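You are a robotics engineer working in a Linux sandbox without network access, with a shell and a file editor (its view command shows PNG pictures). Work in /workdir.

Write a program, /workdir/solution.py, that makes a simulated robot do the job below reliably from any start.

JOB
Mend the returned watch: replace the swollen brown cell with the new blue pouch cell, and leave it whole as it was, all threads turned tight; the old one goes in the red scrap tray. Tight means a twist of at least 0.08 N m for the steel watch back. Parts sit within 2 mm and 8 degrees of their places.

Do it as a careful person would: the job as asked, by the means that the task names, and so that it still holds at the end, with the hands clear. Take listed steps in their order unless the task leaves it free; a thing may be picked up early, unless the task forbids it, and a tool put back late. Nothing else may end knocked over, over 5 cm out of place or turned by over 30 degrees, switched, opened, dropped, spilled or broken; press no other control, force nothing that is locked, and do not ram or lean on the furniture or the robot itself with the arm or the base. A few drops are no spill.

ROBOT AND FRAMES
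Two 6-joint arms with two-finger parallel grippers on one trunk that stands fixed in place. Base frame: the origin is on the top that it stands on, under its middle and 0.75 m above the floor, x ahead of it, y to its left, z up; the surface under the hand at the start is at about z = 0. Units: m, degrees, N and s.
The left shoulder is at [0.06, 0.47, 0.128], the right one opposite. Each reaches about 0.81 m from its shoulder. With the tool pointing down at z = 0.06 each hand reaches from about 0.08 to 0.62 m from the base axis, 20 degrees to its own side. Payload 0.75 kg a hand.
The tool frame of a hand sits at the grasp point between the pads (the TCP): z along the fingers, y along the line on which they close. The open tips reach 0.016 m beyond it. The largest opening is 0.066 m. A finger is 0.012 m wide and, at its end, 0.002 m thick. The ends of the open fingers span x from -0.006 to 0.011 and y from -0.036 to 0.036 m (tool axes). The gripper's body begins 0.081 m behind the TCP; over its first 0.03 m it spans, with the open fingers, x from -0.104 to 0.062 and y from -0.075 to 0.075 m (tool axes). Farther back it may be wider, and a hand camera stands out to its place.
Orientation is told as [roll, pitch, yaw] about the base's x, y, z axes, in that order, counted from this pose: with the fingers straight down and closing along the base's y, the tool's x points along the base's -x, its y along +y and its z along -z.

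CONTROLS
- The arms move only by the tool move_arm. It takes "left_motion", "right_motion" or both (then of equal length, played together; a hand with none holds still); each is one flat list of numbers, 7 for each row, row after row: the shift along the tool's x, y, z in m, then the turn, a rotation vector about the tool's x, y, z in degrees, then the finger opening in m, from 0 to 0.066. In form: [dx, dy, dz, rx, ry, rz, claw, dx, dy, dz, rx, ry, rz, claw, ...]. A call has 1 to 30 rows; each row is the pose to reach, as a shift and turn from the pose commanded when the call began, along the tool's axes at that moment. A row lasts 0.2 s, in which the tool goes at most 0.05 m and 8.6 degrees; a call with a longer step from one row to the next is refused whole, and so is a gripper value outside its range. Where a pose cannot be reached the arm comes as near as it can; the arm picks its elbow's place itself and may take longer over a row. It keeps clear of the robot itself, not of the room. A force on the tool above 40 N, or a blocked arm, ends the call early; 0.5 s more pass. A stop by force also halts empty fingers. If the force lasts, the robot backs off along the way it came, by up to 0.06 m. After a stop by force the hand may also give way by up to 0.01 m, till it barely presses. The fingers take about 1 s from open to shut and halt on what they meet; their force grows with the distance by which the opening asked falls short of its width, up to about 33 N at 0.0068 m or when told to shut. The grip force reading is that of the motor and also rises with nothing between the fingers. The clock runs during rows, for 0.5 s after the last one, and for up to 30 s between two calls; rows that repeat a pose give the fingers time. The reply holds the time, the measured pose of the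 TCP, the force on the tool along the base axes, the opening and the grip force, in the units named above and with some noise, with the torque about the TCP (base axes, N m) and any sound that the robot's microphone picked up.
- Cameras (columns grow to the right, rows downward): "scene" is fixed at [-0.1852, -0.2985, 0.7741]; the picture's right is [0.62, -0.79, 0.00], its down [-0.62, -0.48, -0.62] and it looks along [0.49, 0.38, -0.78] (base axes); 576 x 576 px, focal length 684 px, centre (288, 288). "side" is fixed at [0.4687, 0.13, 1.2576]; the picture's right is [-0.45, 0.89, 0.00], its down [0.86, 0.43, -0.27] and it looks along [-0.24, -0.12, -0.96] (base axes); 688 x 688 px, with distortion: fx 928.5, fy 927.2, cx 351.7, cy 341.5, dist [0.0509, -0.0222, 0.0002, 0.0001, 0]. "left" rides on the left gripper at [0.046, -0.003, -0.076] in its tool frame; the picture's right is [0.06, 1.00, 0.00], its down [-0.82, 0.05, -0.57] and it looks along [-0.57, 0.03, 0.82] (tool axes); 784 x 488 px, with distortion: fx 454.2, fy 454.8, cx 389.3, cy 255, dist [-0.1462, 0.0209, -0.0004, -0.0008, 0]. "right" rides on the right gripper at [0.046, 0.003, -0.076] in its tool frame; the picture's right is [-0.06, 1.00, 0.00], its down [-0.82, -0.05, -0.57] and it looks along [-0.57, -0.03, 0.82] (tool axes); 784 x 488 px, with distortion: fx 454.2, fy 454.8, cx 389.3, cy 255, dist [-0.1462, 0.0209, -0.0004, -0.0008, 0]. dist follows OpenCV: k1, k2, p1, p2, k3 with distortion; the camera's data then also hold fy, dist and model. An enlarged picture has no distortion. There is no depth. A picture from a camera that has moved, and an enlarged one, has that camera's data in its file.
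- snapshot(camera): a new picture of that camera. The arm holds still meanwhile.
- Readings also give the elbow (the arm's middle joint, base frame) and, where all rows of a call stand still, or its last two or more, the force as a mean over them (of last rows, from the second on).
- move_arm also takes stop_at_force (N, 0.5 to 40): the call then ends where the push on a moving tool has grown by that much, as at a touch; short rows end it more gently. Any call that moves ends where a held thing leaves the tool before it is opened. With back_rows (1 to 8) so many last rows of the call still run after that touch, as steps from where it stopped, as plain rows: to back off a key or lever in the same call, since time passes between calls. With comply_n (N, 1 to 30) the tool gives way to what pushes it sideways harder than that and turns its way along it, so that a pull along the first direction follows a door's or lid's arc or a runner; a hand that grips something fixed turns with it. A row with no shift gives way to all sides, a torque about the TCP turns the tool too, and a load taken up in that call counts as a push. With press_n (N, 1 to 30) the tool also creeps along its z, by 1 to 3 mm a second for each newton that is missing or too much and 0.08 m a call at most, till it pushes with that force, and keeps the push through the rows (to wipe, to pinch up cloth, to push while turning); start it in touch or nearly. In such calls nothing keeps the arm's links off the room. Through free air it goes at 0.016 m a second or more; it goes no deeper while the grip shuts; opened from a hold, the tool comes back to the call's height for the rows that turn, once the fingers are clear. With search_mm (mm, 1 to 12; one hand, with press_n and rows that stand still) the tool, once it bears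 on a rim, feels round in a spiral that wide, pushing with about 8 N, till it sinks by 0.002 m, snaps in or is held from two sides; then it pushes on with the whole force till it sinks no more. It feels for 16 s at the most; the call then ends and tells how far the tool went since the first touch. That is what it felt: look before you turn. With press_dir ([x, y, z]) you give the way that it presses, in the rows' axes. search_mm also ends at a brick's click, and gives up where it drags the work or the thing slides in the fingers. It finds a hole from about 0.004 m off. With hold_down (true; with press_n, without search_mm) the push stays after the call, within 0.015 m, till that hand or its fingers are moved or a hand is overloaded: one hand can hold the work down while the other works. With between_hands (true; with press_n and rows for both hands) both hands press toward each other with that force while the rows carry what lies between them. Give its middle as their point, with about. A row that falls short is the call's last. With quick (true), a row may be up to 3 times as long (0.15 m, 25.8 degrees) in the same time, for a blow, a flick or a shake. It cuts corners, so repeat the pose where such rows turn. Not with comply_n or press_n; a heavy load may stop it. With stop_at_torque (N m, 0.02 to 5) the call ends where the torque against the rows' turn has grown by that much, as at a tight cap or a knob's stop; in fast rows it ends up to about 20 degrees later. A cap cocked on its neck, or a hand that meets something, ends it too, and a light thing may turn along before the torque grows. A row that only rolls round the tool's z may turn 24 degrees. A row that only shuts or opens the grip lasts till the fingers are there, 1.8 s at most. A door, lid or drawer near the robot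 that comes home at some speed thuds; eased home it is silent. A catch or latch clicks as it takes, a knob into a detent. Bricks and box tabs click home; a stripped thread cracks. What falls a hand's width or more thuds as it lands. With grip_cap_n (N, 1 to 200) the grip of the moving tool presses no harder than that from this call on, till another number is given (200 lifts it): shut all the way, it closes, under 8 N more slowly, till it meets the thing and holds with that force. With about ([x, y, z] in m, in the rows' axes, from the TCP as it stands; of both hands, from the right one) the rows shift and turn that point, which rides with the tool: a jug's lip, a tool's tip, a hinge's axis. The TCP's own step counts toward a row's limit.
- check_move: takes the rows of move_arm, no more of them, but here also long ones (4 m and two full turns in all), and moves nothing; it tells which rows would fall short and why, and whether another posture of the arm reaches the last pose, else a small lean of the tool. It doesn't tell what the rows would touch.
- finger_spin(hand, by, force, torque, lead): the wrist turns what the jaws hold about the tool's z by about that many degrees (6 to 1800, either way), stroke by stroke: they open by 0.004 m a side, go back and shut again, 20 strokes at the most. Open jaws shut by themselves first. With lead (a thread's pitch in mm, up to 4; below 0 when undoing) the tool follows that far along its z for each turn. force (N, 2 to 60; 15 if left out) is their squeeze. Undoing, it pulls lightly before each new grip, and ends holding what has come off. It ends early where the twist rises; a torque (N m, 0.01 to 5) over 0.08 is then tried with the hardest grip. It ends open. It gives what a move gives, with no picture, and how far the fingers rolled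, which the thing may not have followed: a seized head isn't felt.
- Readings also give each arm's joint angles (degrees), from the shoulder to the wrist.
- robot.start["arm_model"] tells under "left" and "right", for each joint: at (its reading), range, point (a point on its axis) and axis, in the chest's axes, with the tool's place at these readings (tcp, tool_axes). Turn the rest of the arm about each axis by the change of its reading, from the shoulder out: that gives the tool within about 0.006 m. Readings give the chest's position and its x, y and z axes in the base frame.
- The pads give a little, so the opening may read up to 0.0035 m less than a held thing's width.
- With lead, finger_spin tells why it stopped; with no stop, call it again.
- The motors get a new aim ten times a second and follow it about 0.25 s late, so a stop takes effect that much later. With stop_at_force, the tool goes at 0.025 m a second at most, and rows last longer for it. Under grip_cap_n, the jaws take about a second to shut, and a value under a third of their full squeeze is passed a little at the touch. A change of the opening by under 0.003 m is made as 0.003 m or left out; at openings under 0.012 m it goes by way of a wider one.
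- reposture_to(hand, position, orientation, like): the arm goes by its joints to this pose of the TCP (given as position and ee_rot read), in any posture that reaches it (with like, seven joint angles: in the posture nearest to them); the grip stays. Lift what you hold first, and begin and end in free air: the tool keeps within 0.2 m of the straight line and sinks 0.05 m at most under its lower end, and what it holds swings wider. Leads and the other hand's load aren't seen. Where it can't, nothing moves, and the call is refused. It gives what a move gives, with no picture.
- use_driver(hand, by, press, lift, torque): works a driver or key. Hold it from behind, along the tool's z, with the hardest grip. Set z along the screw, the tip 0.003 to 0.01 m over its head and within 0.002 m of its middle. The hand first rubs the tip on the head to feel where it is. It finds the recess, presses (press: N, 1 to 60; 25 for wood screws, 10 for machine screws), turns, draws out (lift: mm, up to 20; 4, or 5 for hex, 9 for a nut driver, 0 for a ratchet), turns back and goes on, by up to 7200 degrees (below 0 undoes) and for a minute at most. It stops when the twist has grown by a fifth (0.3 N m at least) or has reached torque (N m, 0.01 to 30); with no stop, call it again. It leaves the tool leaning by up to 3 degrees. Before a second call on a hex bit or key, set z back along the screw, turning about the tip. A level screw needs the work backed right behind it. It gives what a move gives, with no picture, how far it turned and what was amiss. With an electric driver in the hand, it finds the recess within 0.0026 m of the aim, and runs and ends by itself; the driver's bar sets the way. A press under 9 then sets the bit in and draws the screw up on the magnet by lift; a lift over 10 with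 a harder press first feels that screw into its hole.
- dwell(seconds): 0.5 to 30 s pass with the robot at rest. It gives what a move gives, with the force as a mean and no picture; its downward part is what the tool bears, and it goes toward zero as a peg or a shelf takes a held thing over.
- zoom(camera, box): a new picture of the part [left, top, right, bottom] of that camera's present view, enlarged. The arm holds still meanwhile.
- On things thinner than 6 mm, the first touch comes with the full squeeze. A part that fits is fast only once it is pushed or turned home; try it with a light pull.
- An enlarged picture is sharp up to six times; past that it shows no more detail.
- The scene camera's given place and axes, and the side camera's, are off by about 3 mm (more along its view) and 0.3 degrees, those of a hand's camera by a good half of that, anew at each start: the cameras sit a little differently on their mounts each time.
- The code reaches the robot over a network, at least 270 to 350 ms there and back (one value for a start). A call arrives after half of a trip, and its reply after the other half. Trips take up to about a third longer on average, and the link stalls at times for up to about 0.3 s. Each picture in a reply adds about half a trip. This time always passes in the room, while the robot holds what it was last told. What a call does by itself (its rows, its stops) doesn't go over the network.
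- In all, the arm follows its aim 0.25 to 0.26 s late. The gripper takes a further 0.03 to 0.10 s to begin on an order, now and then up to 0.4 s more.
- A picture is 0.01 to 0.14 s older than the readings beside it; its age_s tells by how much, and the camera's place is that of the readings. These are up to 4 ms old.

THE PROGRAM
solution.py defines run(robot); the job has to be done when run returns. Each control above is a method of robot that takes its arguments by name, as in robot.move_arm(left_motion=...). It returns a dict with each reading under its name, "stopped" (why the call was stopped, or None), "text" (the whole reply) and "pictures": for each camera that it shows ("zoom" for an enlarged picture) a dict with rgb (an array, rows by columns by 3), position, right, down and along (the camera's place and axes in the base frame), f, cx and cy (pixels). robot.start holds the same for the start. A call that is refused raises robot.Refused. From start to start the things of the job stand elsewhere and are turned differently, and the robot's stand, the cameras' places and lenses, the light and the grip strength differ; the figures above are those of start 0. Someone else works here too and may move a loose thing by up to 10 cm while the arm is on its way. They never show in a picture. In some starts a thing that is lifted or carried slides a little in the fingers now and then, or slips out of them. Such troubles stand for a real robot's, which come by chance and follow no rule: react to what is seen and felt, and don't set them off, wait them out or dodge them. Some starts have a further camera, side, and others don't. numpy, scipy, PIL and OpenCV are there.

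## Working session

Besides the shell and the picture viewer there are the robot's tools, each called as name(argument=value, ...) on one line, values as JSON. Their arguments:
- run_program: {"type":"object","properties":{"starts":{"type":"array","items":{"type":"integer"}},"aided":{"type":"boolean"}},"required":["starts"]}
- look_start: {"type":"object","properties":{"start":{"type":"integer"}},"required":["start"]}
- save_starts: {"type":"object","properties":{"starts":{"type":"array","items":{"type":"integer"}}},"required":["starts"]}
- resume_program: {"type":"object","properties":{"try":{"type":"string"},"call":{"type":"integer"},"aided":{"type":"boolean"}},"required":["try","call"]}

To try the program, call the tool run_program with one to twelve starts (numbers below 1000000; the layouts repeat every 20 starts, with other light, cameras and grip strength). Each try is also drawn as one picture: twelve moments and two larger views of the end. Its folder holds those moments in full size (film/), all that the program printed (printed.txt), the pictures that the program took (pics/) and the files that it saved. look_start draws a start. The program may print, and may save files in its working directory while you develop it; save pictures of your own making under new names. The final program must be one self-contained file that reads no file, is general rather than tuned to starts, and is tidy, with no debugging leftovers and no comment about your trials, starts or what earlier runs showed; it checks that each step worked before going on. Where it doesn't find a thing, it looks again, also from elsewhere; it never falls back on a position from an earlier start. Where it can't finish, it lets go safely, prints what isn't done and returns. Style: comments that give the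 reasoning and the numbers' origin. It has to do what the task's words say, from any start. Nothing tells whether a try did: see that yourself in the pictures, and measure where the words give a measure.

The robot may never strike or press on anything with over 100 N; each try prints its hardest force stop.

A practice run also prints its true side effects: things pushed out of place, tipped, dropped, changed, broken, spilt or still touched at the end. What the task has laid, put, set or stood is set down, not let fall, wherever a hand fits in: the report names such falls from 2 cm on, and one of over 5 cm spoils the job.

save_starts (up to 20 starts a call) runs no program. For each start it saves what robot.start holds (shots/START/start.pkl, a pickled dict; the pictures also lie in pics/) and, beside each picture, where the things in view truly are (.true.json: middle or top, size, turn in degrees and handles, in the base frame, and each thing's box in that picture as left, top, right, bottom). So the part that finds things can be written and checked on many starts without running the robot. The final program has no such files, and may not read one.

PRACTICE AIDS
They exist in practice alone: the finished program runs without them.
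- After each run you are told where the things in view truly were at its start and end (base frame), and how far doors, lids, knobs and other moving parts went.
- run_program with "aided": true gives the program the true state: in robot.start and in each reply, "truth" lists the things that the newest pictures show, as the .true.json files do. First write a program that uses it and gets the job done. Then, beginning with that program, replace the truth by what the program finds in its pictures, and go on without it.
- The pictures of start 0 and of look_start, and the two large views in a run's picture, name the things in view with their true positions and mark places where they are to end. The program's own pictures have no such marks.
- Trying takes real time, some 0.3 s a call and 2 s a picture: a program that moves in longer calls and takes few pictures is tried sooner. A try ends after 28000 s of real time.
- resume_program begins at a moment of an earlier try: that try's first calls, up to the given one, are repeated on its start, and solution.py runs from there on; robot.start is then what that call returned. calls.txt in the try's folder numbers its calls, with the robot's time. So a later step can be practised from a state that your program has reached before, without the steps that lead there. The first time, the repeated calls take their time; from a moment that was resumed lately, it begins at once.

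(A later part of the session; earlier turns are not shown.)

View /workdir/v/a.png

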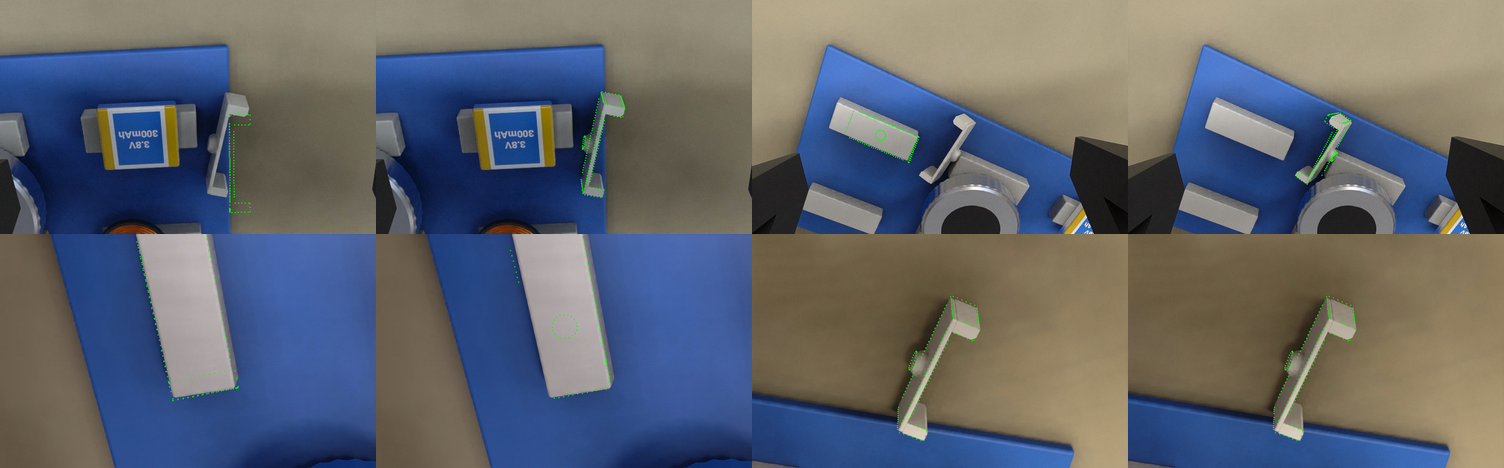

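```bash
cd /workdir && ls && wc -l src/*.py && cat build.sh && cat src/a_geom.py src/b_vision.py
```

```text
__pycache__
build.sh
dev
hist
pics
runs
shots
solution.py
src
start0
v
   88 src/a_geom.py
  272 src/b_vision.py
  103 src/c_shapes.py
  349 src/d_arm.py
  713 src/e_job.py
   19 src/x_id.py
   68 src/z_hooks.py
 1612 total
#!/bin/bash
# ./build.sh [dev|final] [extra hook file]
cd /workdir; cat src/[a-e]_*.py > dev/prog.py; cat src/[a-c]_*.py > dev/pv.py
if [ "$1" = final ]; then cp dev/prog.py solution.py; else cat dev/prog.py src/z_hooks.py $2 > solution.py; fi
python3 -m py_compile solution.py && wc -l dev/prog.py
"""Replace the cell of a watch that lies face down in a bolted holder.

The watch is a stack: board, cell, clip, coil, screw back.  It is taken apart onto the
parts rest, the old cell goes to the tray, and it is built up again round the new cell.

The arms' readings are off by millimetres and degrees, the seats leave half a millimetre.
So every grasp and every landing is steered by the hand's camera: edge models of the part
and of what it stands on are fitted to one picture, which gives their relative pose free
of the arm's errors, and only the last few millimetres are left to the readings.

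Units are mm, degrees and N; a pose is a 4 x 4 matrix.
"""
import functools
import itertools

import cv2
import numpy as np
from scipy.ndimage import gaussian_filter1d, maximum_filter
from scipy.spatial.transform import Rotation


class Trouble(Exception):
    """A step went wrong; it can be tried again."""


class Stuck(Exception):
    """The job cannot go on."""


# ---------------------------------------------------------------- poses

def pose(xyz=(0, 0, 0), turn=(0, 0, 0)):
    T = np.eye(4)
    T[:3, :3] = Rotation.from_rotvec(turn, degrees=True).as_matrix()
    T[:3, 3] = xyz
    return T


def flat(x=0.0, y=0.0, z=0.0, yaw=0.0):
    return pose((x, y, z), (0, 0, yaw))


def above(T, lift):
    return flat(z=lift) @ T


def apply(T, points):
    return np.asarray(points, float) @ T[:3, :3].T + T[:3, 3]


def turn_of(T):
    return Rotation.from_matrix(T[:3, :3]).as_rotvec(degrees=True)


def yaw_of(T):
    return np.degrees(np.arctan2(T[1, 0], T[0, 0]))


def tilt_of(T):
    return np.degrees(np.arccos(np.clip(T[2, 2], -1, 1)))


def wrapped(angle, period=360):
    return (angle + period / 2) % period - period / 2


def gap(A, B):
    """The shift and the turn that lead from A to B, along the outer axes."""
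    return np.r_[B[:3, 3] - A[:3, 3], turn_of(B @ inv(A))]


def between(A, B, share):
    step = share * gap(A, B)
    T = pose(turn=step[3:]) @ A
    T[:3, 3] = A[:3, 3] + step[:3]
    return T


def levelling(T):
    """The smallest turn that stands T's z axis upright."""
    axis = np.cross(T[:3, 2], (0, 0, 1))
    return pose(turn=tilt_of(T) * axis / (norm(axis) + 1e-12))


inv, norm = np.linalg.inv, np.linalg.norm
DOWN = pose(turn=(0, 180, 0))  # the tool's axes with the fingers straight down


# ---------------------------------------------------------------- fitting edge models

# An edge is sought in brightness, in a colour ratio, which shadows hardly change, or in a
# mix of both, which sets a white thing off from the tan bench and its faces from each other.
LIGHT, WARM, RED, SCARLET, PALE = range(5)
# A side wall has its top's colour, so the outline seen is the far top edge and the near foot.
ALWAYS, FAR, NEAR = 0, -1, 1


class View:
    """A picture with its lens.  Points are given in the camera's own frame."""

    def __init__(self, rgb, focal, centre, dist=(0, 0, 0, 0)):
        self.rgb, self.focal, self.centre, self.dist = rgb, np.array(focal), np.array(centre), dist
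        self.size = np.array(rgb.shape[1::-1])
        self.hidden = self.fingers = np.zeros(rgb.shape[:2], np.uint8)  # pixels not to be used
        self.pose = np.eye(4)
        r, g, b = cv2.split(cv2.GaussianBlur(rgb.astype(np.float32), (0, 0), 0.7))
        total = r + g + b + 30  # the 30 keeps the ratios quiet where it is black
        warm, red = 4 * (r - b) / total, 4 * (r - g) / total
        scarlet = np.minimum(red, 1.1)  # above 1.1 all reds count alike
        self.planes = total / 3, warm, red, scarlet, np.log(total) - 1.5 * warm

    @classmethod
    def of(cls, picture):
        # The robot counts pixels from their corner, OpenCV from their middle.
        view = cls(picture['rgb'], (picture['f'], picture.get('fy', picture['f'])),
                   (picture['cx'] - 0.5, picture['cy'] - 0.5), picture.get('dist', (0, 0, 0, 0)))
        axes = np.c_[picture['right'], picture['down'], picture['along']]
        view.pose = pose(1e3 * np.array(picture['position']),
                         Rotation.from_matrix(axes).as_rotvec(degrees=True))
        return view

    def pixels(self, points):
        xy = points[..., :2] / np.maximum(points[..., 2:], 5.0)
        x, y = xy[..., 0], xy[..., 1]
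        k1, k2, p1, p2 = self.dist[:4]
        r2 = np.minimum(x * x + y * y, 3.0)  # far outside the picture the polynomial runs wild
        gain = 1 + k1 * r2 + k2 * r2 * r2
        bent = np.stack([x * gain + 2 * p1 * x * y + p2 * (r2 + 2 * x * x),
                         y * gain + 2 * p2 * x * y + p1 * (r2 + 2 * y * y)], -1)
        return bent * self.focal + self.centre

    def cover(self, solids):
        """Per pixel, the number (from 1) of the last convex solid on it, with a 2 px rim."""
        mask = np.zeros_like(self.hidden)
        for number, corners in enumerate(solids, 1):
            uv = np.clip(self.pixels(corners), -2e4, 2e4).round().astype(np.int32)
            cv2.fillConvexPoly(mask, cv2.convexHull(uv), number)
        return cv2.dilate(mask, np.ones((5, 5), np.uint8))

    def overhead(self, X, height, half, step):
        """The picture as the same camera would take it looking straight down on X's top, so
        that a shift along that top is a plain shift of pixels.  Its pose is in X's frame."""
        ticks = step * np.arange(-half, half + 1)
        x, y = np.meshgrid(ticks, -ticks)
        uv = self.pixels(apply(X, np.dstack([x, y, np.full_like(x, height)]))).astype(np.float32)
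        blur = 0.35 * step * self.focal[0] / X[2, 3]
        rgb = cv2.remap(cv2.GaussianBlur(self.rgb, (0, 0), blur), uv, None, cv2.INTER_LINEAR)
        eye = inv(X)[:3, 3]
        view = View(rgb, [(eye[2] - height) / step] * 2, half + eye[:2] * (1, -1) / step)
        view.pose = pose(eye, (180, 0, 0))
        view.hidden = cv2.dilate(cv2.remap(self.hidden, uv, None, cv2.INTER_NEAREST, borderValue=1),
                                 np.ones((5, 5), np.uint8))
        return view


def oval(a, b=None, x=0.0, y=0.0):
    """Points round an ellipse, and their outward normals."""
    b = b or a
    count = int(np.clip(5 * a, 20, 110))
    angles = 2 * np.pi * (np.arange(count) + 0.5) / count
    ring = np.c_[np.cos(angles), np.sin(angles)]
    normals = ring * (b, a)
    return ring * (a, b) + (x, y), normals / norm(normals, axis=1, keepdims=True)


def sides(length, width, x=0.0, y=0.0, corner=0.7):
    """The four sides of an oblong, its two ends first, each as points and normals."""
    found = []
    for across, along, axis in ((length, width, 0), (width, length, 1)):
        run = np.linspace(-1, 1, int(np.clip(along / 0.9, 4, 28))) * (along / 2 - corner)
        for normal in np.eye(2)[axis], -np.eye(2)[axis]:
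            points = (x, y) + normal * across / 2 + np.outer(run, normal[::-1])
            found.append((points, np.tile(normal, (len(run), 1))))
    return found


class Model:
    """Edge points of a thing, and convex solids that hide the edges added before them."""

    EDGE = np.dtype([('point', float, 3), ('normal', float, 3), ('along', float, 3), ('face', float, 3),
                     ('plane', int), ('sign', int), ('layer', int), ('number', int)])

    def __init__(self):
        self.edges, self.solids = np.zeros(0, self.EDGE), []

    def add(self, points, normals, along, face, plane, sign):
        """face: the edge is seen only from that side, or with 0 from all.
        sign: 1 if the plane's value is higher inside, -1 if lower, 0 if either may be."""
        new = np.zeros(len(points), self.EDGE)
        values = points, normals, along, face, plane, sign, len(self.solids), len(self.edges)
        for name, value in zip(self.EDGE.names, values):
            new[name] = value
        self.edges = np.concatenate([self.edges, new])
        return self

    def line(self, a, b, count, normal, face, plane, sign):
        run = np.subtract(b, a)
        points = a + np.linspace(0.08, 0.92, count)[:, None] * run
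        return self.add(points, normal, run / norm(run), face, plane, sign)

    def edge(self, outlines, z, plane, sign, side=ALWAYS, face=0):
        for points, normals in outlines:
            normals = np.c_[normals, np.zeros(len(points))]
            self.add(np.c_[points, np.full(len(points), z)], normals,
                     np.cross((0, 0, 1), normals), side * normals + face, plane, sign)
        return self

    def solid(self, outlines, foot, top):
        rim = np.vstack([points + 0.3 * normals for points, normals in outlines])
        self.solids.append(np.vstack([np.c_[rim, np.full(len(rim), z)] for z in (foot, top)]))
        return self

    def block(self, outlines, foot, top, plane, sign):
        self.solid(outlines, foot, top).edge(outlines, top, plane, sign, FAR)
        return self.edge(outlines, foot, plane, sign, NEAR)

    def under(self, solids):
        """The same thing with these solids standing on it."""
        model = Model()
        model.edges, model.solids = self.edges, self.solids + solids
        return model

    @property
    def radius(self):
        return norm(self.edges['point'][:, :2], axis=1).max()

    def seen(self, view, X, hidden=True):
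        """The edge points in sight at the pose X, their pixels and their normals there."""
        edges = self.edges
        facing = ((inv(X)[:3, 3] - edges['point']) * edges['face']).sum(1)
        uv = view.pixels(apply(X, edges['point']))
        keep = (facing >= 0) & (uv > 4).all(1) & (uv < view.size - 5).all(1)
        edges, uv = edges[keep], uv[keep]
        column, row = uv.round().astype(int).T
        keep = view.cover([apply(X, s) for s in self.solids])[row, column] <= edges['layer']
        if hidden:
            keep &= view.hidden[row, column] == 0
        edges, uv = edges[keep], uv[keep]
        along, outward = (view.pixels(apply(X, edges['point'] + 0.1 * edges[name])) - uv
                          for name in ('along', 'normal'))
        normals = along[:, ::-1] * (1, -1) / (norm(along, axis=1, keepdims=True) + 1e-9)
        return edges, uv, normals * np.sign((outward * normals).sum(1, keepdims=True))


def nearest_edges(view, edges, uv, normals, reach):
    """How far along each normal the picture has the edge (px), and the trust in it (0 to 1)."""
    steps = np.arange(-reach - 3, reach + 3.01, 0.5)
    slope = np.zeros((len(edges), len(steps)))
    for plane in np.unique(edges['plane']):
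        mine = edges['plane'] == plane
        across = normals[mine, None]
        lines = [uv[mine, None] + steps[:, None] * across + aside * across[..., ::-1] * (1, -1)
                 for aside in (-1.5, 0, 1.5)]
        profile = np.mean([cv2.remap(view.planes[plane], line.astype(np.float32), None,
                                     cv2.INTER_LINEAR, borderMode=cv2.BORDER_REPLICATE)
                           for line in lines], axis=0)
        slope[mine] = -2 * gaussian_filter1d(profile, 1.6, order=1, mode='nearest')
        if plane == LIGHT:  # as a share of what is there, so that the light doesn't count
            slope[mine] /= gaussian_filter1d(profile, 12, mode='nearest') + 10
    sign = edges['sign'][:, None]
    slope = np.where(sign == 0, np.abs(slope), np.maximum(sign * slope, 0))
    peaks = (slope == maximum_filter(slope, (1, 3))) & (np.abs(steps) <= reach + 0.5)
    merit = peaks * np.sqrt(slope) * np.exp(-0.5 * (steps / reach) ** 2)
    rows, best = np.arange(len(edges)), np.clip(merit.argmax(1), 1, len(steps) - 2)
    a, b, c = (slope[rows, best + k] for k in (-1, 0, 1))
    summit = 0.25 * np.clip((a - c) / np.minimum(a - 2 * b + c, -1e-9), -1, 1)
    # The cameras' grain makes slopes of up to 0.015 a pixel; 0.055 is a sure edge.
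    return steps[best] + summit, (merit[rows, best] > 0) * np.clip((b - 0.015) / 0.04, 0, 1)


class Fit:
    """A pose in the camera's frame, with how many of the edge points in sight were found
    (count), their share, and the share on the edge that was found worst (weakest)."""

    def __init__(self, X, numbers=(), found=()):
        self.X, self.count = X, int(np.sum(found))
        self.share = self.count / max(len(found), 1)
        groups = [found[numbers == n] for n in np.unique(numbers)]
        self.weakest = min((g.mean() for g in groups if len(g) >= 8), default=0.0)
        self.merit = self.count * self.share


def refine(view, model, X, doubt, reach=12.0):
    """Robust least squares from the pose X, which is trusted to `doubt` (3 mm, 3 degrees)."""
    prior, stiffness = X, np.array(doubt, float) ** -2
    nudges = [pose(d[:3], d[3:]) for d in 0.01 * np.eye(6)]
    for reach in np.geomspace(max(reach, 3.0), 2.5, 5):
        edges, uv, normals = model.seen(view, X)
        if len(edges) < 8:
            return Fit(X)
        shift, trust = nearest_edges(view, edges, uv, normals, reach)
        goals = uv + shift[:, None] * normals

        def misses(Y):
            return ((goals - view.pixels(apply(Y, edges['point']))) * normals).sum(1)

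        for scale in reach / 2, reach / 4, reach / 6 + 0.2:
            miss = misses(X)
            J = np.stack([(miss - misses(X @ nudge)) / 0.01 for nudge in nudges], 1)
            # Neighbouring points share their errors, so each counts as good to 2 px only.
            weight = trust / (1 + (miss / scale) ** 2) ** 2 / 4
            drift = gap(np.eye(4), inv(prior) @ X)
            step = np.linalg.solve(J.T @ (J * weight[:, None]) + np.diag(stiffness),
                                   J.T @ (weight * miss) - stiffness * drift)
            X = X @ pose(step[:3], step[3:])
    near = max(1.5, 0.45 * view.focal[0] / X[2, 3])  # px; blur shifts colour edges by 0.3 mm
    return Fit(X, edges['number'], (np.abs(misses(X)) < near) & (trust > 0.3))


def sweep(view, model, X, reach, turns, step):
    """Slide the model over X's plane within `reach` of it, turned by each of the turns, and
    score how well the picture's slopes line up with its edges.  Yields the best (score, pose)."""
    span = int(np.ceil(reach / step))
    half = span + int(1.3 * model.radius / step) + 8
    top = view.overhead(X, model.edges['point'][:, 2].mean(), half, step)

    @functools.cache
    def slopes(plane):
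        values = np.log(top.planes[plane]) if plane == LIGHT else top.planes[plane]
        slope = np.dstack([cv2.Sobel(values, cv2.CV_32F, *order) for order in ((1, 0), (0, 1))]) / 8
        slope *= (top.hidden == 0)[..., None] / (norm(slope, axis=2, keepdims=True) + 0.04)
        return np.pad(slope, ((span, span), (span, span), (0, 0)))

    @functools.cache
    def answer(plane, sign, way):
        fall = slopes(plane) @ -np.float32([np.cos(way), np.sin(way)])
        return np.maximum(sign * fall, 0) ** 2 if sign else 0.7 * fall ** 2

    for turn in turns:
        edges, uv, normals = model.seen(top, inv(top.pose) @ turn, hidden=False)
        ways = np.round(np.arctan2(normals[:, 1], normals[:, 0]) * 4) / 4  # 14 degrees apart
        some = list(zip(edges['plane'].tolist(), edges['sign'].tolist(), ways.tolist(),
                        uv.round().astype(int).tolist()))[::len(edges) // 160 + 1]
        total = np.zeros((2 * span + 1,) * 2, np.float32)
        for plane, sign, way, (u, v) in some:
            total += answer(plane, sign, way)[v:v + 2 * span + 1, u:u + 2 * span + 1]
        peaks = np.argwhere((total == cv2.dilate(total, np.ones((9, 9)))) & (total > 0.7 * total.max()))
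        for v, u in peaks[np.argsort(-total[tuple(peaks.T)])[:8]]:
            yield total[v, u] / len(some), X @ flat((u - span) * step, (span - v) * step) @ turn


def locate(view, model, guesses, reach, turns, doubt, tries=4):
    """Fits of the model within `reach` of any of the guessed poses, the best first."""
    guesses = [X for X in guesses if X[2, 3] > 40 and inv(X)[2, 3] > 40]  # before the lens, face up
    if not guesses:
        return [Fit(np.eye(4))]
    scale = view.focal[0] / np.mean([X[2, 3] for X in guesses])
    grain = np.clip(scale * model.radius / 35, 1.2, 6)  # px a step: 70 steps across the thing
    scored = [hit for X in guesses for hit in sweep(view, model, X, reach, turns, grain / scale)]
    starts = []
    for _, X in sorted(scored, key=lambda hit: -hit[0]):
        steps = (gap(X, Y) for Y in starts)
        if all(norm(s[:3]) > 3 * grain / scale or norm(s[3:]) > 20 for s in steps):
            starts.append(X)
        if len(starts) == tries:
            break
    fits = [refine(view, model, X, doubt, 2.5 * grain) for X in starts]
    return sorted(fits, key=lambda fit: -fit.merit) or [Fit(guesses[0])]
```

```bash
cd /workdir && cat src/c_shapes.py src/d_arm.py
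```

```text
# ---------------------------------------------------------------- the things' shapes
# Each in its own frame: z up from its foot, x along its length.  The sizes were measured
# in close-ups from several sides; an edge's height is where the picture shows it, which on
# a rounded edge is a little short of the top or foot.

def holder_model(shut):
    """The bolted holder with the case in it, its two tabs along x."""
    model = Model()
    for x in 49, -49:
        tab = sides(25.95, 23.86, x)
        model.solid(tab, 0, 3).edge(tab, 2.5, WARM, -1, FAR).edge(tab, 2.2, WARM, -1, NEAR)
    model.block([oval(41.85)], 0.3, 7.15, WARM, -1).solid([oval(33)], 7, 14)
    for x, y in itertools.product((21.5, -21.5), (18.05, -18.05)):  # the pins that hold the case
        model.block([oval(2.84, x=x, y=y)], 14.1, 18.4, LIGHT, 1)
    if shut:  # the back, with its black window
        return model.solid([oval(23)], 19, 32).edge([oval(13.43)], 32.6, LIGHT, -1)
    model.solid([oval(23.5)], 14, 19).edge([oval(20.76)], 19.73, WARM, 1, NEAR)  # orange gasket
    model.solid([oval(19)], 20, 21).edge([oval(17.96)], 21.43, RED, 1)  # the red board
    for x, y in itertools.product((11.5, -11.5), (9.5, -9.5)):  # the cell's corner guides
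        model.solid(sides(5, 5, x, y), 21, 23.3)
    return model


def rest_model():
    """A blue plate with six white ribs."""
    model = Model().block(sides(170, 90), 1.1, 3.5, WARM, -1)
    for x, y in itertools.product((-56, 0, 56), (-22, 22)):
        model.block(sides(36.1, 12.2, x, y), 4.6, 12, WARM, 1)
    return model


def tray_model():
    """The straight stretches of the red tray's rim."""
    return Model().block(sides(139.2, 109.2, corner=16), 18.2, 22.2, SCARLET, 1)


def back_model():
    return Model().solid([oval(23)], 0, 12.5).edge([oval(13.43)], 13.3, LIGHT, -1)


def coil_model():
    """A winding of round copper wire on a black disc."""
    model = Model().block([oval(13.12)], 0.8, 2.2, LIGHT, -1)
    return model.block([oval(12.12)], 2.6, 2.8, WARM, 1)


def clip_model():
    """A white bridge with a peg for the coil."""
    bridge = sides(30.68, 12.12)
    model = Model().solid(bridge, 0, 6.4).edge(bridge, 6.42, LIGHT, 0, FAR)
    return model.edge(bridge, 6.0, LIGHT, 0, NEAR).edge([oval(2.19)], 9.07, LIGHT, 0)


def tumbled_clip_model():
    """The clip from any side: the edges of its faces, each seen when its face is."""
    half = [(15.34, 0, 6.42), (15.34, 0, 0), (12.3, 0, 0), (12.3, 0, 5.1)]
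    profile, side = np.vstack([half, np.multiply(half[::-1], (-1, 1, 1))]), np.array([0, 6.06, 0])
    model = Model()
    for a, b in zip(profile, np.roll(profile, -1, axis=0)):
        face = np.cross(b - a, side)
        inner = a[0] == b[0] and abs(a[0]) < 15  # the bridge mostly hides the legs' inner faces
        for s in side, -side:
            for seen_from in [s] if inner else [s, face]:
                model.line(a + s, b + s, int(norm(b - a)), s, seen_from, PALE, 0)
        for corner in a, b:
            if not inner and corner[2] != 5.1:  # nor do the corners under it show
                model.line(corner - side, corner + side, 12, 2 * corner - a - b, face, PALE, 0)
    return model.edge([oval(2.19)], 9.07, PALE, 0, face=(0, 0, 1))


def cell_model(new):
    """A white top with yellow ends, and on it a blue label or a brown stain."""
    model = Model().solid(sides(24, 20), 0, 5)
    if new:
        return model.edge(sides(17.6, 16)[:2] + sides(14.24, 16.7), 5, WARM, -1)
    return model.edge(sides(17.28, 18)[:2], 5, WARM, -1).edge([oval(8.3, 9.4)], 5, WARM, 1)


TIP = np.array([3.0, 0.0, 16.1])  # the middle of the fingers' ends, in the tool's frame


def fingers_model():
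    """The outlines that a hand's camera sees of its own open fingers: from where to where in
    the tool's frame, and which way is outward.  As for all models, z is turned up."""
    model = Model()
    for s in 1, -1:
        for a, b, outward in (((7.3, 32.9, 16.1), (-1.7, 32.9, 16.2), (0, -1, 1)),
                              ((-1.7, 32.9, 16.2), (-12.55, 35.9, -14), (-1, -1, 0)),
                              ((8.17, 35.1, 16), (14.16, 48.14, -14), (1, 0, 1))):
            a, b, outward = apply(DOWN, [a, b, outward]) * (1, s, 1)
            model.line(a, b, 18, outward, 0, LIGHT, -1)
    return model


def finger_solids(opening):
    """What hides the camera's view at this opening: each finger and its slide."""
    finger = [(8.5, 0, 16.3), (-2, 0, 16.3), (8.5, 2.4, 16.3), (20, 27, -40), (-29, 7, -60),
              (-29, 60, -60), (15, 60, -55)]
    slide = [(27, 4, -45), (27, 40, -45), (-20, 40, -60), (-20, 4, -60), (36, 3, -65), (36, 40, -65)]
    return [(np.array(corners) + (0, opening / 2, 0)) * (1, s, 1)
            for corners in (finger, slide) for s in (1, -1)]


# ---------------------------------------------------------------- moving an arm

JOINTS = [0, 1, 3, 4, 5, 6]  # the third of the seven readings belongs to no joint
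OPEN = 66.0
CRUISE = 44.0  # fingertips' height on the way: a load clears the open watch (31) and rides low
FINE = np.array([0.3, 0.3, 0.5, 1.0, 1.0, 0.7])  # within what the seats allow
ROUGH = np.array([0.8, 0.8, 1.0, 1.5, 1.5, 2.0])


class Link:
    """The robot and its newest readings."""

    def __init__(self, robot):
        self.robot, self.readings, self.heard = robot, robot.start, []

    def call(self, control, **arguments):
        try:
            reply = getattr(self.robot, control)(**arguments)
        except self.robot.Refused as why:
            raise Trouble(f'{control} was refused: {why}') from why
        if 'clock' in reply:
            self.readings = reply
        self.heard += [line for line in reply['text'].splitlines() if line.startswith('heard')]
        return reply

    def picture(self, camera, box=None):
        reply = (self.call('snapshot', camera=camera) if box is None
                 else self.call('zoom', camera=camera, box=[int(side) for side in box]))
        return View.of(reply['pictures'][camera if box is None else 'zoom'])


class Chain:
    """An arm's kinematics, from the model that the robot gives."""

    def __init__(self, model, chest):
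        self.zero = np.array(model['at'])[JOINTS]
        self.limits = np.array(model['range'])[JOINTS]
        self.points = 1e3 * (np.array(model['point'])[JOINTS] + chest)
        axes = np.array(model['axis'])[JOINTS]
        self.axes = axes / norm(axes, axis=1, keepdims=True)
        self.tool = pose(1e3 * (np.array(model['tcp']) + chest),
                         Rotation.from_matrix(np.transpose(model['tool_axes'])).as_rotvec(degrees=True))

    def forward(self, q):
        """The tool's pose at the joint angles q, and its Jacobian (per degree)."""
        turns = Rotation.from_rotvec(self.axes * (q - self.zero)[:, None], degrees=True).as_matrix()
        T, points, axes = np.eye(4), [], []
        for R, point, axis in zip(turns, self.points, self.axes):
            points.append(apply(T, point))
            axes.append(T[:3, :3] @ axis)
            T = T @ np.block([[R, (point - R @ point)[:, None]], [np.zeros((1, 3)), 1]])
        T = T @ self.tool
        return T, np.c_[np.radians(np.cross(axes, T[:3, 3] - np.array(points))), axes].T

    def inverse(self, T, q):
        for _ in range(40):
            now, J = self.forward(q)
            miss = gap(now, T)
            if np.abs(miss).max() < 1e-3:
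                break
            step = np.linalg.solve(J.T @ J + 1e-4 * np.eye(6), J.T @ miss)
            q = q + step * min(1, 20 / np.abs(step).max())
        return q


class Arm:
    """Brings the arm's reading to a pose in spite of soft joints and friction.

    A joint follows its command by a lead of `sag + way * band`, way being the sign of its
    motion; inside that band it sticks.  What the load and the day add to the usual figures
    is learnt by a small Kalman filter per joint, from each move in free air."""

    def __init__(self, link, side):
        self.link, self.side = link, side
        start = link.robot.start
        self.chain = Chain(start['arm_model'][side], start['chest position'])
        self.shoulder = self.chain.points[1]
        self.aim, self.claw = self.reading(), OPEN  # the robot counts rows from the last command
        self.learnt = np.zeros((6, 2))
        self.doubt = np.array([np.diag([0.3, band / 5]) ** 2 for band in self.friction(self.aim)[:, 1]])

    def friction(self, T):
        """Sag and band of each joint in degrees, as measured in slow moves to and fro.  At the
        shoulder both grow with the arm's weight, that is with its reach."""
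        reach = norm(T[:2, 3] - self.shoulder[:2])
        usual = np.c_[(0, 0.14 - 0.0031 * reach, -0.42, 0, 0, 0),
                      (0.17, 0.36 + 0.0015 * reach, 0.42, 0.12, 0.12, 0.15)]
        return usual + self.learnt

    def take_command(self):
        """The command isn't told at the start or after a stop, so give one that is known."""
        self.aim = self.slack()
        angles = Rotation.from_matrix((self.aim @ DOWN)[:3, :3]).as_euler('xyz', degrees=True)
        self.link.call('reposture_to', hand=self.side, position=(self.aim[:3, 3] / 1e3).tolist(),
                       orientation=angles.tolist(), like=list(self.value('joint angles')))

    def value(self, name):
        return self.link.readings[f'{self.side}_{name}']

    def reading(self):
        turn = Rotation.from_euler('xyz', self.value('ee_rot'), degrees=True).as_rotvec(degrees=True)
        return pose(1e3 * np.array(self.value('position')), turn) @ DOWN

    def joints(self):
        """The position is read ten times as finely as the angles, so they are taken from it."""
        return self.chain.inverse(self.reading(), np.array(self.value('joint angles'))[JOINTS])

    def send(self, aims, **options):
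        """Command the poses in turn.  Returns why the robot stopped early, if it did."""
        rows = []
        for last, aim in zip([self.aim] + aims, aims):
            step = gap(last, aim)  # a row may go 50 mm and 8.6 degrees
            count = int(max(norm(step[:3]) / 45, norm(step[3:]) / 8.2)) + 1
            rows += [between(last, aim, (k + 1) / count) for k in range(count)]
        for first in range(0, len(rows), 30):
            part = rows[first:first + 30]
            steps = [gap(np.eye(4), inv(self.aim) @ aim) for aim in part]
            motion = [float(v) for s in steps for v in (*s[:3] / 1e3, *s[3:], self.claw / 1e3)]
            reply = self.link.call('move_arm', **{f'{self.side}_motion': motion}, **options)
            stopped = reply['stopped'] or ('out of reach' if 'out of reach' in reply['text'] else None)
            self.aim = self.reading() if stopped else pose(part[-1][:3, 3], turn_of(part[-1]))
            if stopped:
                return stopped
        return None

    def play(self, path, free=True):
        """Follow a path of joint angles, one a row.  free: nothing is touched on the way."""
        here = mark = turned = self.joints()
        way, aims = np.zeros(6), []
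        for q in path:
            moving = np.abs(q - mark) > 0.03
            turned = np.where(moving & (np.sign(q - mark) != way), mark, turned)
            way, mark = np.where(moving, np.sign(q - mark), way), np.where(moving, q, mark)
            sag, band = self.friction(self.chain.forward(q)[0]).T
            if len(path) > 1 and not aims:  # take up the slack first, so that all start together
                aims.append(self.chain.forward(here + sag + way * band)[0])
            aims.append(self.chain.forward(q + sag + way * band)[0])
        self.send(aims + aims[-1:] * 2)
        if free:
            self.learn(turned, way)

    def learn(self, before, way):
        q = self.joints()
        leads = self.chain.inverse(self.aim, q) - q
        self.doubt[:, 0, 0] += 0.03 ** 2 + (0.006 * np.abs(q - before).max()) ** 2
        for j, (lead, (sag, band), doubt) in enumerate(zip(leads, self.friction(self.reading()), self.doubt)):
            slid = way[j] * (q[j] - before[j]) > 0.2 + 0.1 * band
            if slid or abs(lead - sag) > band:  # else it stuck inside its band, which tells nothing
                h = np.array([1, way[j] if slid else np.sign(lead - sag)])
                gain = doubt @ h / (h @ doubt @ h + 0.15 ** 2)
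                self.learnt[j] += gain * np.clip(lead - h @ (sag, band), -0.6, 0.6)
                doubt -= np.outer(gain, h @ doubt)

    def clear(self, T):
        """The pose, moved outward if need be.  With the hand high and near the shoulder the
        elbow swings back over the bench's edge, where a wall may stand; this keeps it to
        about 100 mm."""
        out = T[:2, 3] - self.shoulder[:2]
        least = np.interp(apply(T, TIP)[2], (CRUISE + 15, 120), (140, 260))
        return flat(*out * max(least / norm(out) - 1, 0)) @ T

    def glide(self, goal, speed, free=True):
        """A straight line, in legs of 70 mm or degrees after each of which the error is mended."""
        start = self.reading()
        whole = gap(start, goal)
        legs = int(max(norm(whole[:3]), norm(whole[3:])) / 70) + 1
        for leg in range(legs):
            now, end = self.reading(), self.clear(between(start, goal, (leg + 1) / legs))
            step, path = gap(now, end), [self.joints()]
            rows = int(max(norm(step[:3]) / (0.2 * speed), norm(step[3:]) / 6)) + 1
            for row in range(rows):
                path.append(self.chain.inverse(between(now, end, (row + 1) / rows), path[-1]))
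            self.play(path[1:], free)

    def nudge(self, goal, within, free):
        """One small correction.  Shoulder and elbow have the widest bands and so the coarsest
        steps; they are left alone where the other joints come near enough by themselves."""
        q = self.joints()
        now, J = self.chain.forward(q)
        miss, plans = gap(now, goal) / within, []
        for still, cost in ((), 0.7), ((1,), 0.2), ((2,), 0.5), ((1, 2), 0.0):
            A = J * ~np.isin(range(6), still) / within[:, None]
            step = np.linalg.lstsq(A, miss, rcond=None)[0]
            plans.append((cost + norm(miss - A @ step) ** 2, step))
        self.play([q + min(plans, key=lambda plan: plan[0])[1]], free)

    def settle(self, goal, within, tries, free):
        """Tells whether it came near enough: `within`, or after so many tries thrice that."""
        for tried in range(tries + 4):
            miss = gap(self.reading(), goal)
            if (np.abs(miss) <= within * (1 if tried < tries else 3)).all():
                return True
            if norm(miss[:3]) > 3 or norm(miss[3:]) > 4:
                self.glide(goal, np.clip(2 * norm(miss[:3]), 15, 60), free)
            else:
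                self.nudge(goal, within, free)
        return False

    def slack(self):
        """The command under which the arm stays where it is and pushes on nothing."""
        return self.chain.forward(self.joints() + self.friction(self.reading())[:, 0])[0]


class Hand(Arm):
    """An arm with its fingers and camera.  Its pose T is the reading, with the lean and the
    height corrected by the last level thing that the camera saw."""

    def __init__(self, link, side):
        super().__init__(link, side)
        self.lens = View.of(link.robot.start['pictures'][side])
        self.mount = self.told_mount = inv(self.reading()) @ self.lens.pose
        self.knows_fingers = False
        self.lean, self.rise = np.eye(4), 0.0
        self.held = None

    def corrected(self, read):
        T = self.lean @ read
        T[:3, 3] = read[:3, 3] + (0, 0, self.rise)
        return T

    def as_read(self, T):
        read = inv(self.lean) @ T
        read[:3, 3] = T[:3, 3] - (0, 0, self.rise)
        return read

    @property
    def T(self):
        return self.corrected(self.reading())

    @property
    def opening(self):
        return 1e3 * self.value('grip_width')

    def send(self, aims, **options):
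        stopped = super().send(aims, **options)
        mishap = stopped and not ('stop_at_torque' in options and 'torque' in stopped)
        if mishap:
            self.take_command()
        part = self.held
        if part and (self.opening < part.width - 5 or 'left the tool' in (stopped or '')):
            self.held = None
            part.lose()
            raise Trouble(f'the {part.name} has left the fingers')
        if mishap:
            raise Trouble(f'the {self.side} hand was stopped: {stopped}')
        return stopped

    def grip(self, opening, force=None):
        self.send([self.slack()])
        self.claw = opening
        self.send([self.aim], **({'grip_cap_n': force} if force else {}))

    def release(self, opening):
        self.held = None
        self.grip(opening)

    def go(self, goal, within=FINE, tries=8, free=True):
        return self.settle(self.as_read(goal), within, tries, free)

    def move(self, goal, speed=100, free=True):
        self.glide(self.as_read(goal), speed, free)

    def rise_to(self, height):
        lack = height - apply(self.T, TIP)[2]
        if lack > 3:
            self.move(above(self.T, lack), 50)

    def cross(self, goal, height=CRUISE):
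        """Bring the fingertips to that height over the goal: up first, then level, then down."""
        def at(T, z):
            return above(T, z - apply(T, TIP)[2])

        level = max(height, apply(self.T, TIP)[2])
        self.rise_to(height)
        start, end = at(self.T, level), at(goal, level)
        turn = heading(end) - heading(start)
        if abs(turn) > 150:  # the short way round might cross the wrist's stop
            middle = start @ flat(yaw=-turn / 2)
            middle[:3, 3] = (start[:3, 3] + end[:3, 3]) / 2
            self.move(middle)
        if level > height + 10:
            self.move(end, 150)
        self.move(at(goal, height))

    def roll(self, by, step, **options):
        """Turn the wrist alone, anticlockwise from above, `step` degrees a row."""
        rows = int(np.ceil(abs(by) / step))
        return self.send([self.aim @ flat(yaw=-by * min(k + 1, rows) / rows) for k in range(rows + 1)],
                         **options)

    def bearing(self, T):
        return np.degrees(np.arctan2(*(T[:2, 3] - self.shoulder[:2])[::-1]))

    def strain(self, T):
        """How far the wrist is rolled at this pose.  It is endless where the elbow would be
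        nearly straight or shut, a joint near its stop, or the hand turned back toward the mast."""
        mirror = -np.sign(self.shoulder[1])  # the left arm counts its turns the other way
        own, bearing = mirror * heading(T), mirror * self.bearing(T)
        q = self.chain.inverse(T, np.array([bearing, 10, 80, 0, 90, wrapped(bearing - own)]))
        inside = (q > self.chain.limits[:, 0] + 5).all() and (q < self.chain.limits[:, 1] - 5).all()
        met = norm(gap(self.chain.forward(q)[0], T)) < 1
        return abs(q[5]) if -100 <= own <= 150 and inside and met and 48 < q[2] < 162 else np.inf

    def picture(self, centre=None, radius=0.0):
        """A picture, enlarged on a level circle round a point, with the fingers masked."""
        box = None
        if centre is not None:
            ring = np.c_[oval(radius)[0], np.zeros(len(oval(radius)[0]))] + centre
            uv, size = self.lens.pixels(apply(inv(self.T @ self.mount), ring)), self.lens.size
            low, high = np.clip(uv.min(0), 0, size), np.clip(uv.max(0), 0, size)
            span = size * np.clip(((high - low) / size).max(), 0.2, 1)
            low = np.clip((low + high - span) / 2, 0, size - span)
            box = (*low, *(low + span))
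        view = self.link.picture(self.side, box)
        view.read = view.pose @ inv(self.told_mount)
        view.pose = self.corrected(view.read) @ self.mount
        view.fingers = view.cover([apply(inv(self.mount), s) for s in finger_solids(self.opening)])
        view.hidden = view.fingers
        return view

    def find_fingers(self):
        """The camera sits some mm off its told place: see where the open fingers really are."""
        view = self.picture(apply(self.T, (0, 0, 10)), 52)
        view.hidden = 0 * view.fingers
        guesses = [inv(self.told_mount) @ DOWN @ flat(z=lift) for lift in (-3, 0, 3)]
        fit = locate(view, fingers_model(), guesses, 6, [flat()], (3, 3, 3, 0.17, 0.17, 0.17))[0]
        self.knows_fingers = fit.share > 0.7
        if self.knows_fingers:
            self.mount = DOWN @ inv(fit.X)

    def level_by(self, view, X):
        """X, in this view, stands level on the bench: correct the hand's pose by that, and
        return where it stands."""
        self.lean = levelling(view.pose @ X) @ self.lean
        self.rise -= (self.corrected(view.read) @ self.mount @ X)[2, 3]
        view.pose = self.corrected(view.read) @ self.mount
        return view.pose @ X


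def heading(T):
    """Where a downward hand faces; its camera is on the other side."""
    return yaw_of(T @ DOWN)


def tips_at(x, y, z, yaw, pitch=0.0):
    """The tool's pose with the fingertips at a point, pitched to point outward."""
    return flat(x, y, z, yaw) @ pose(turn=(0, -pitch, 0)) @ DOWN @ pose(-TIP)
```

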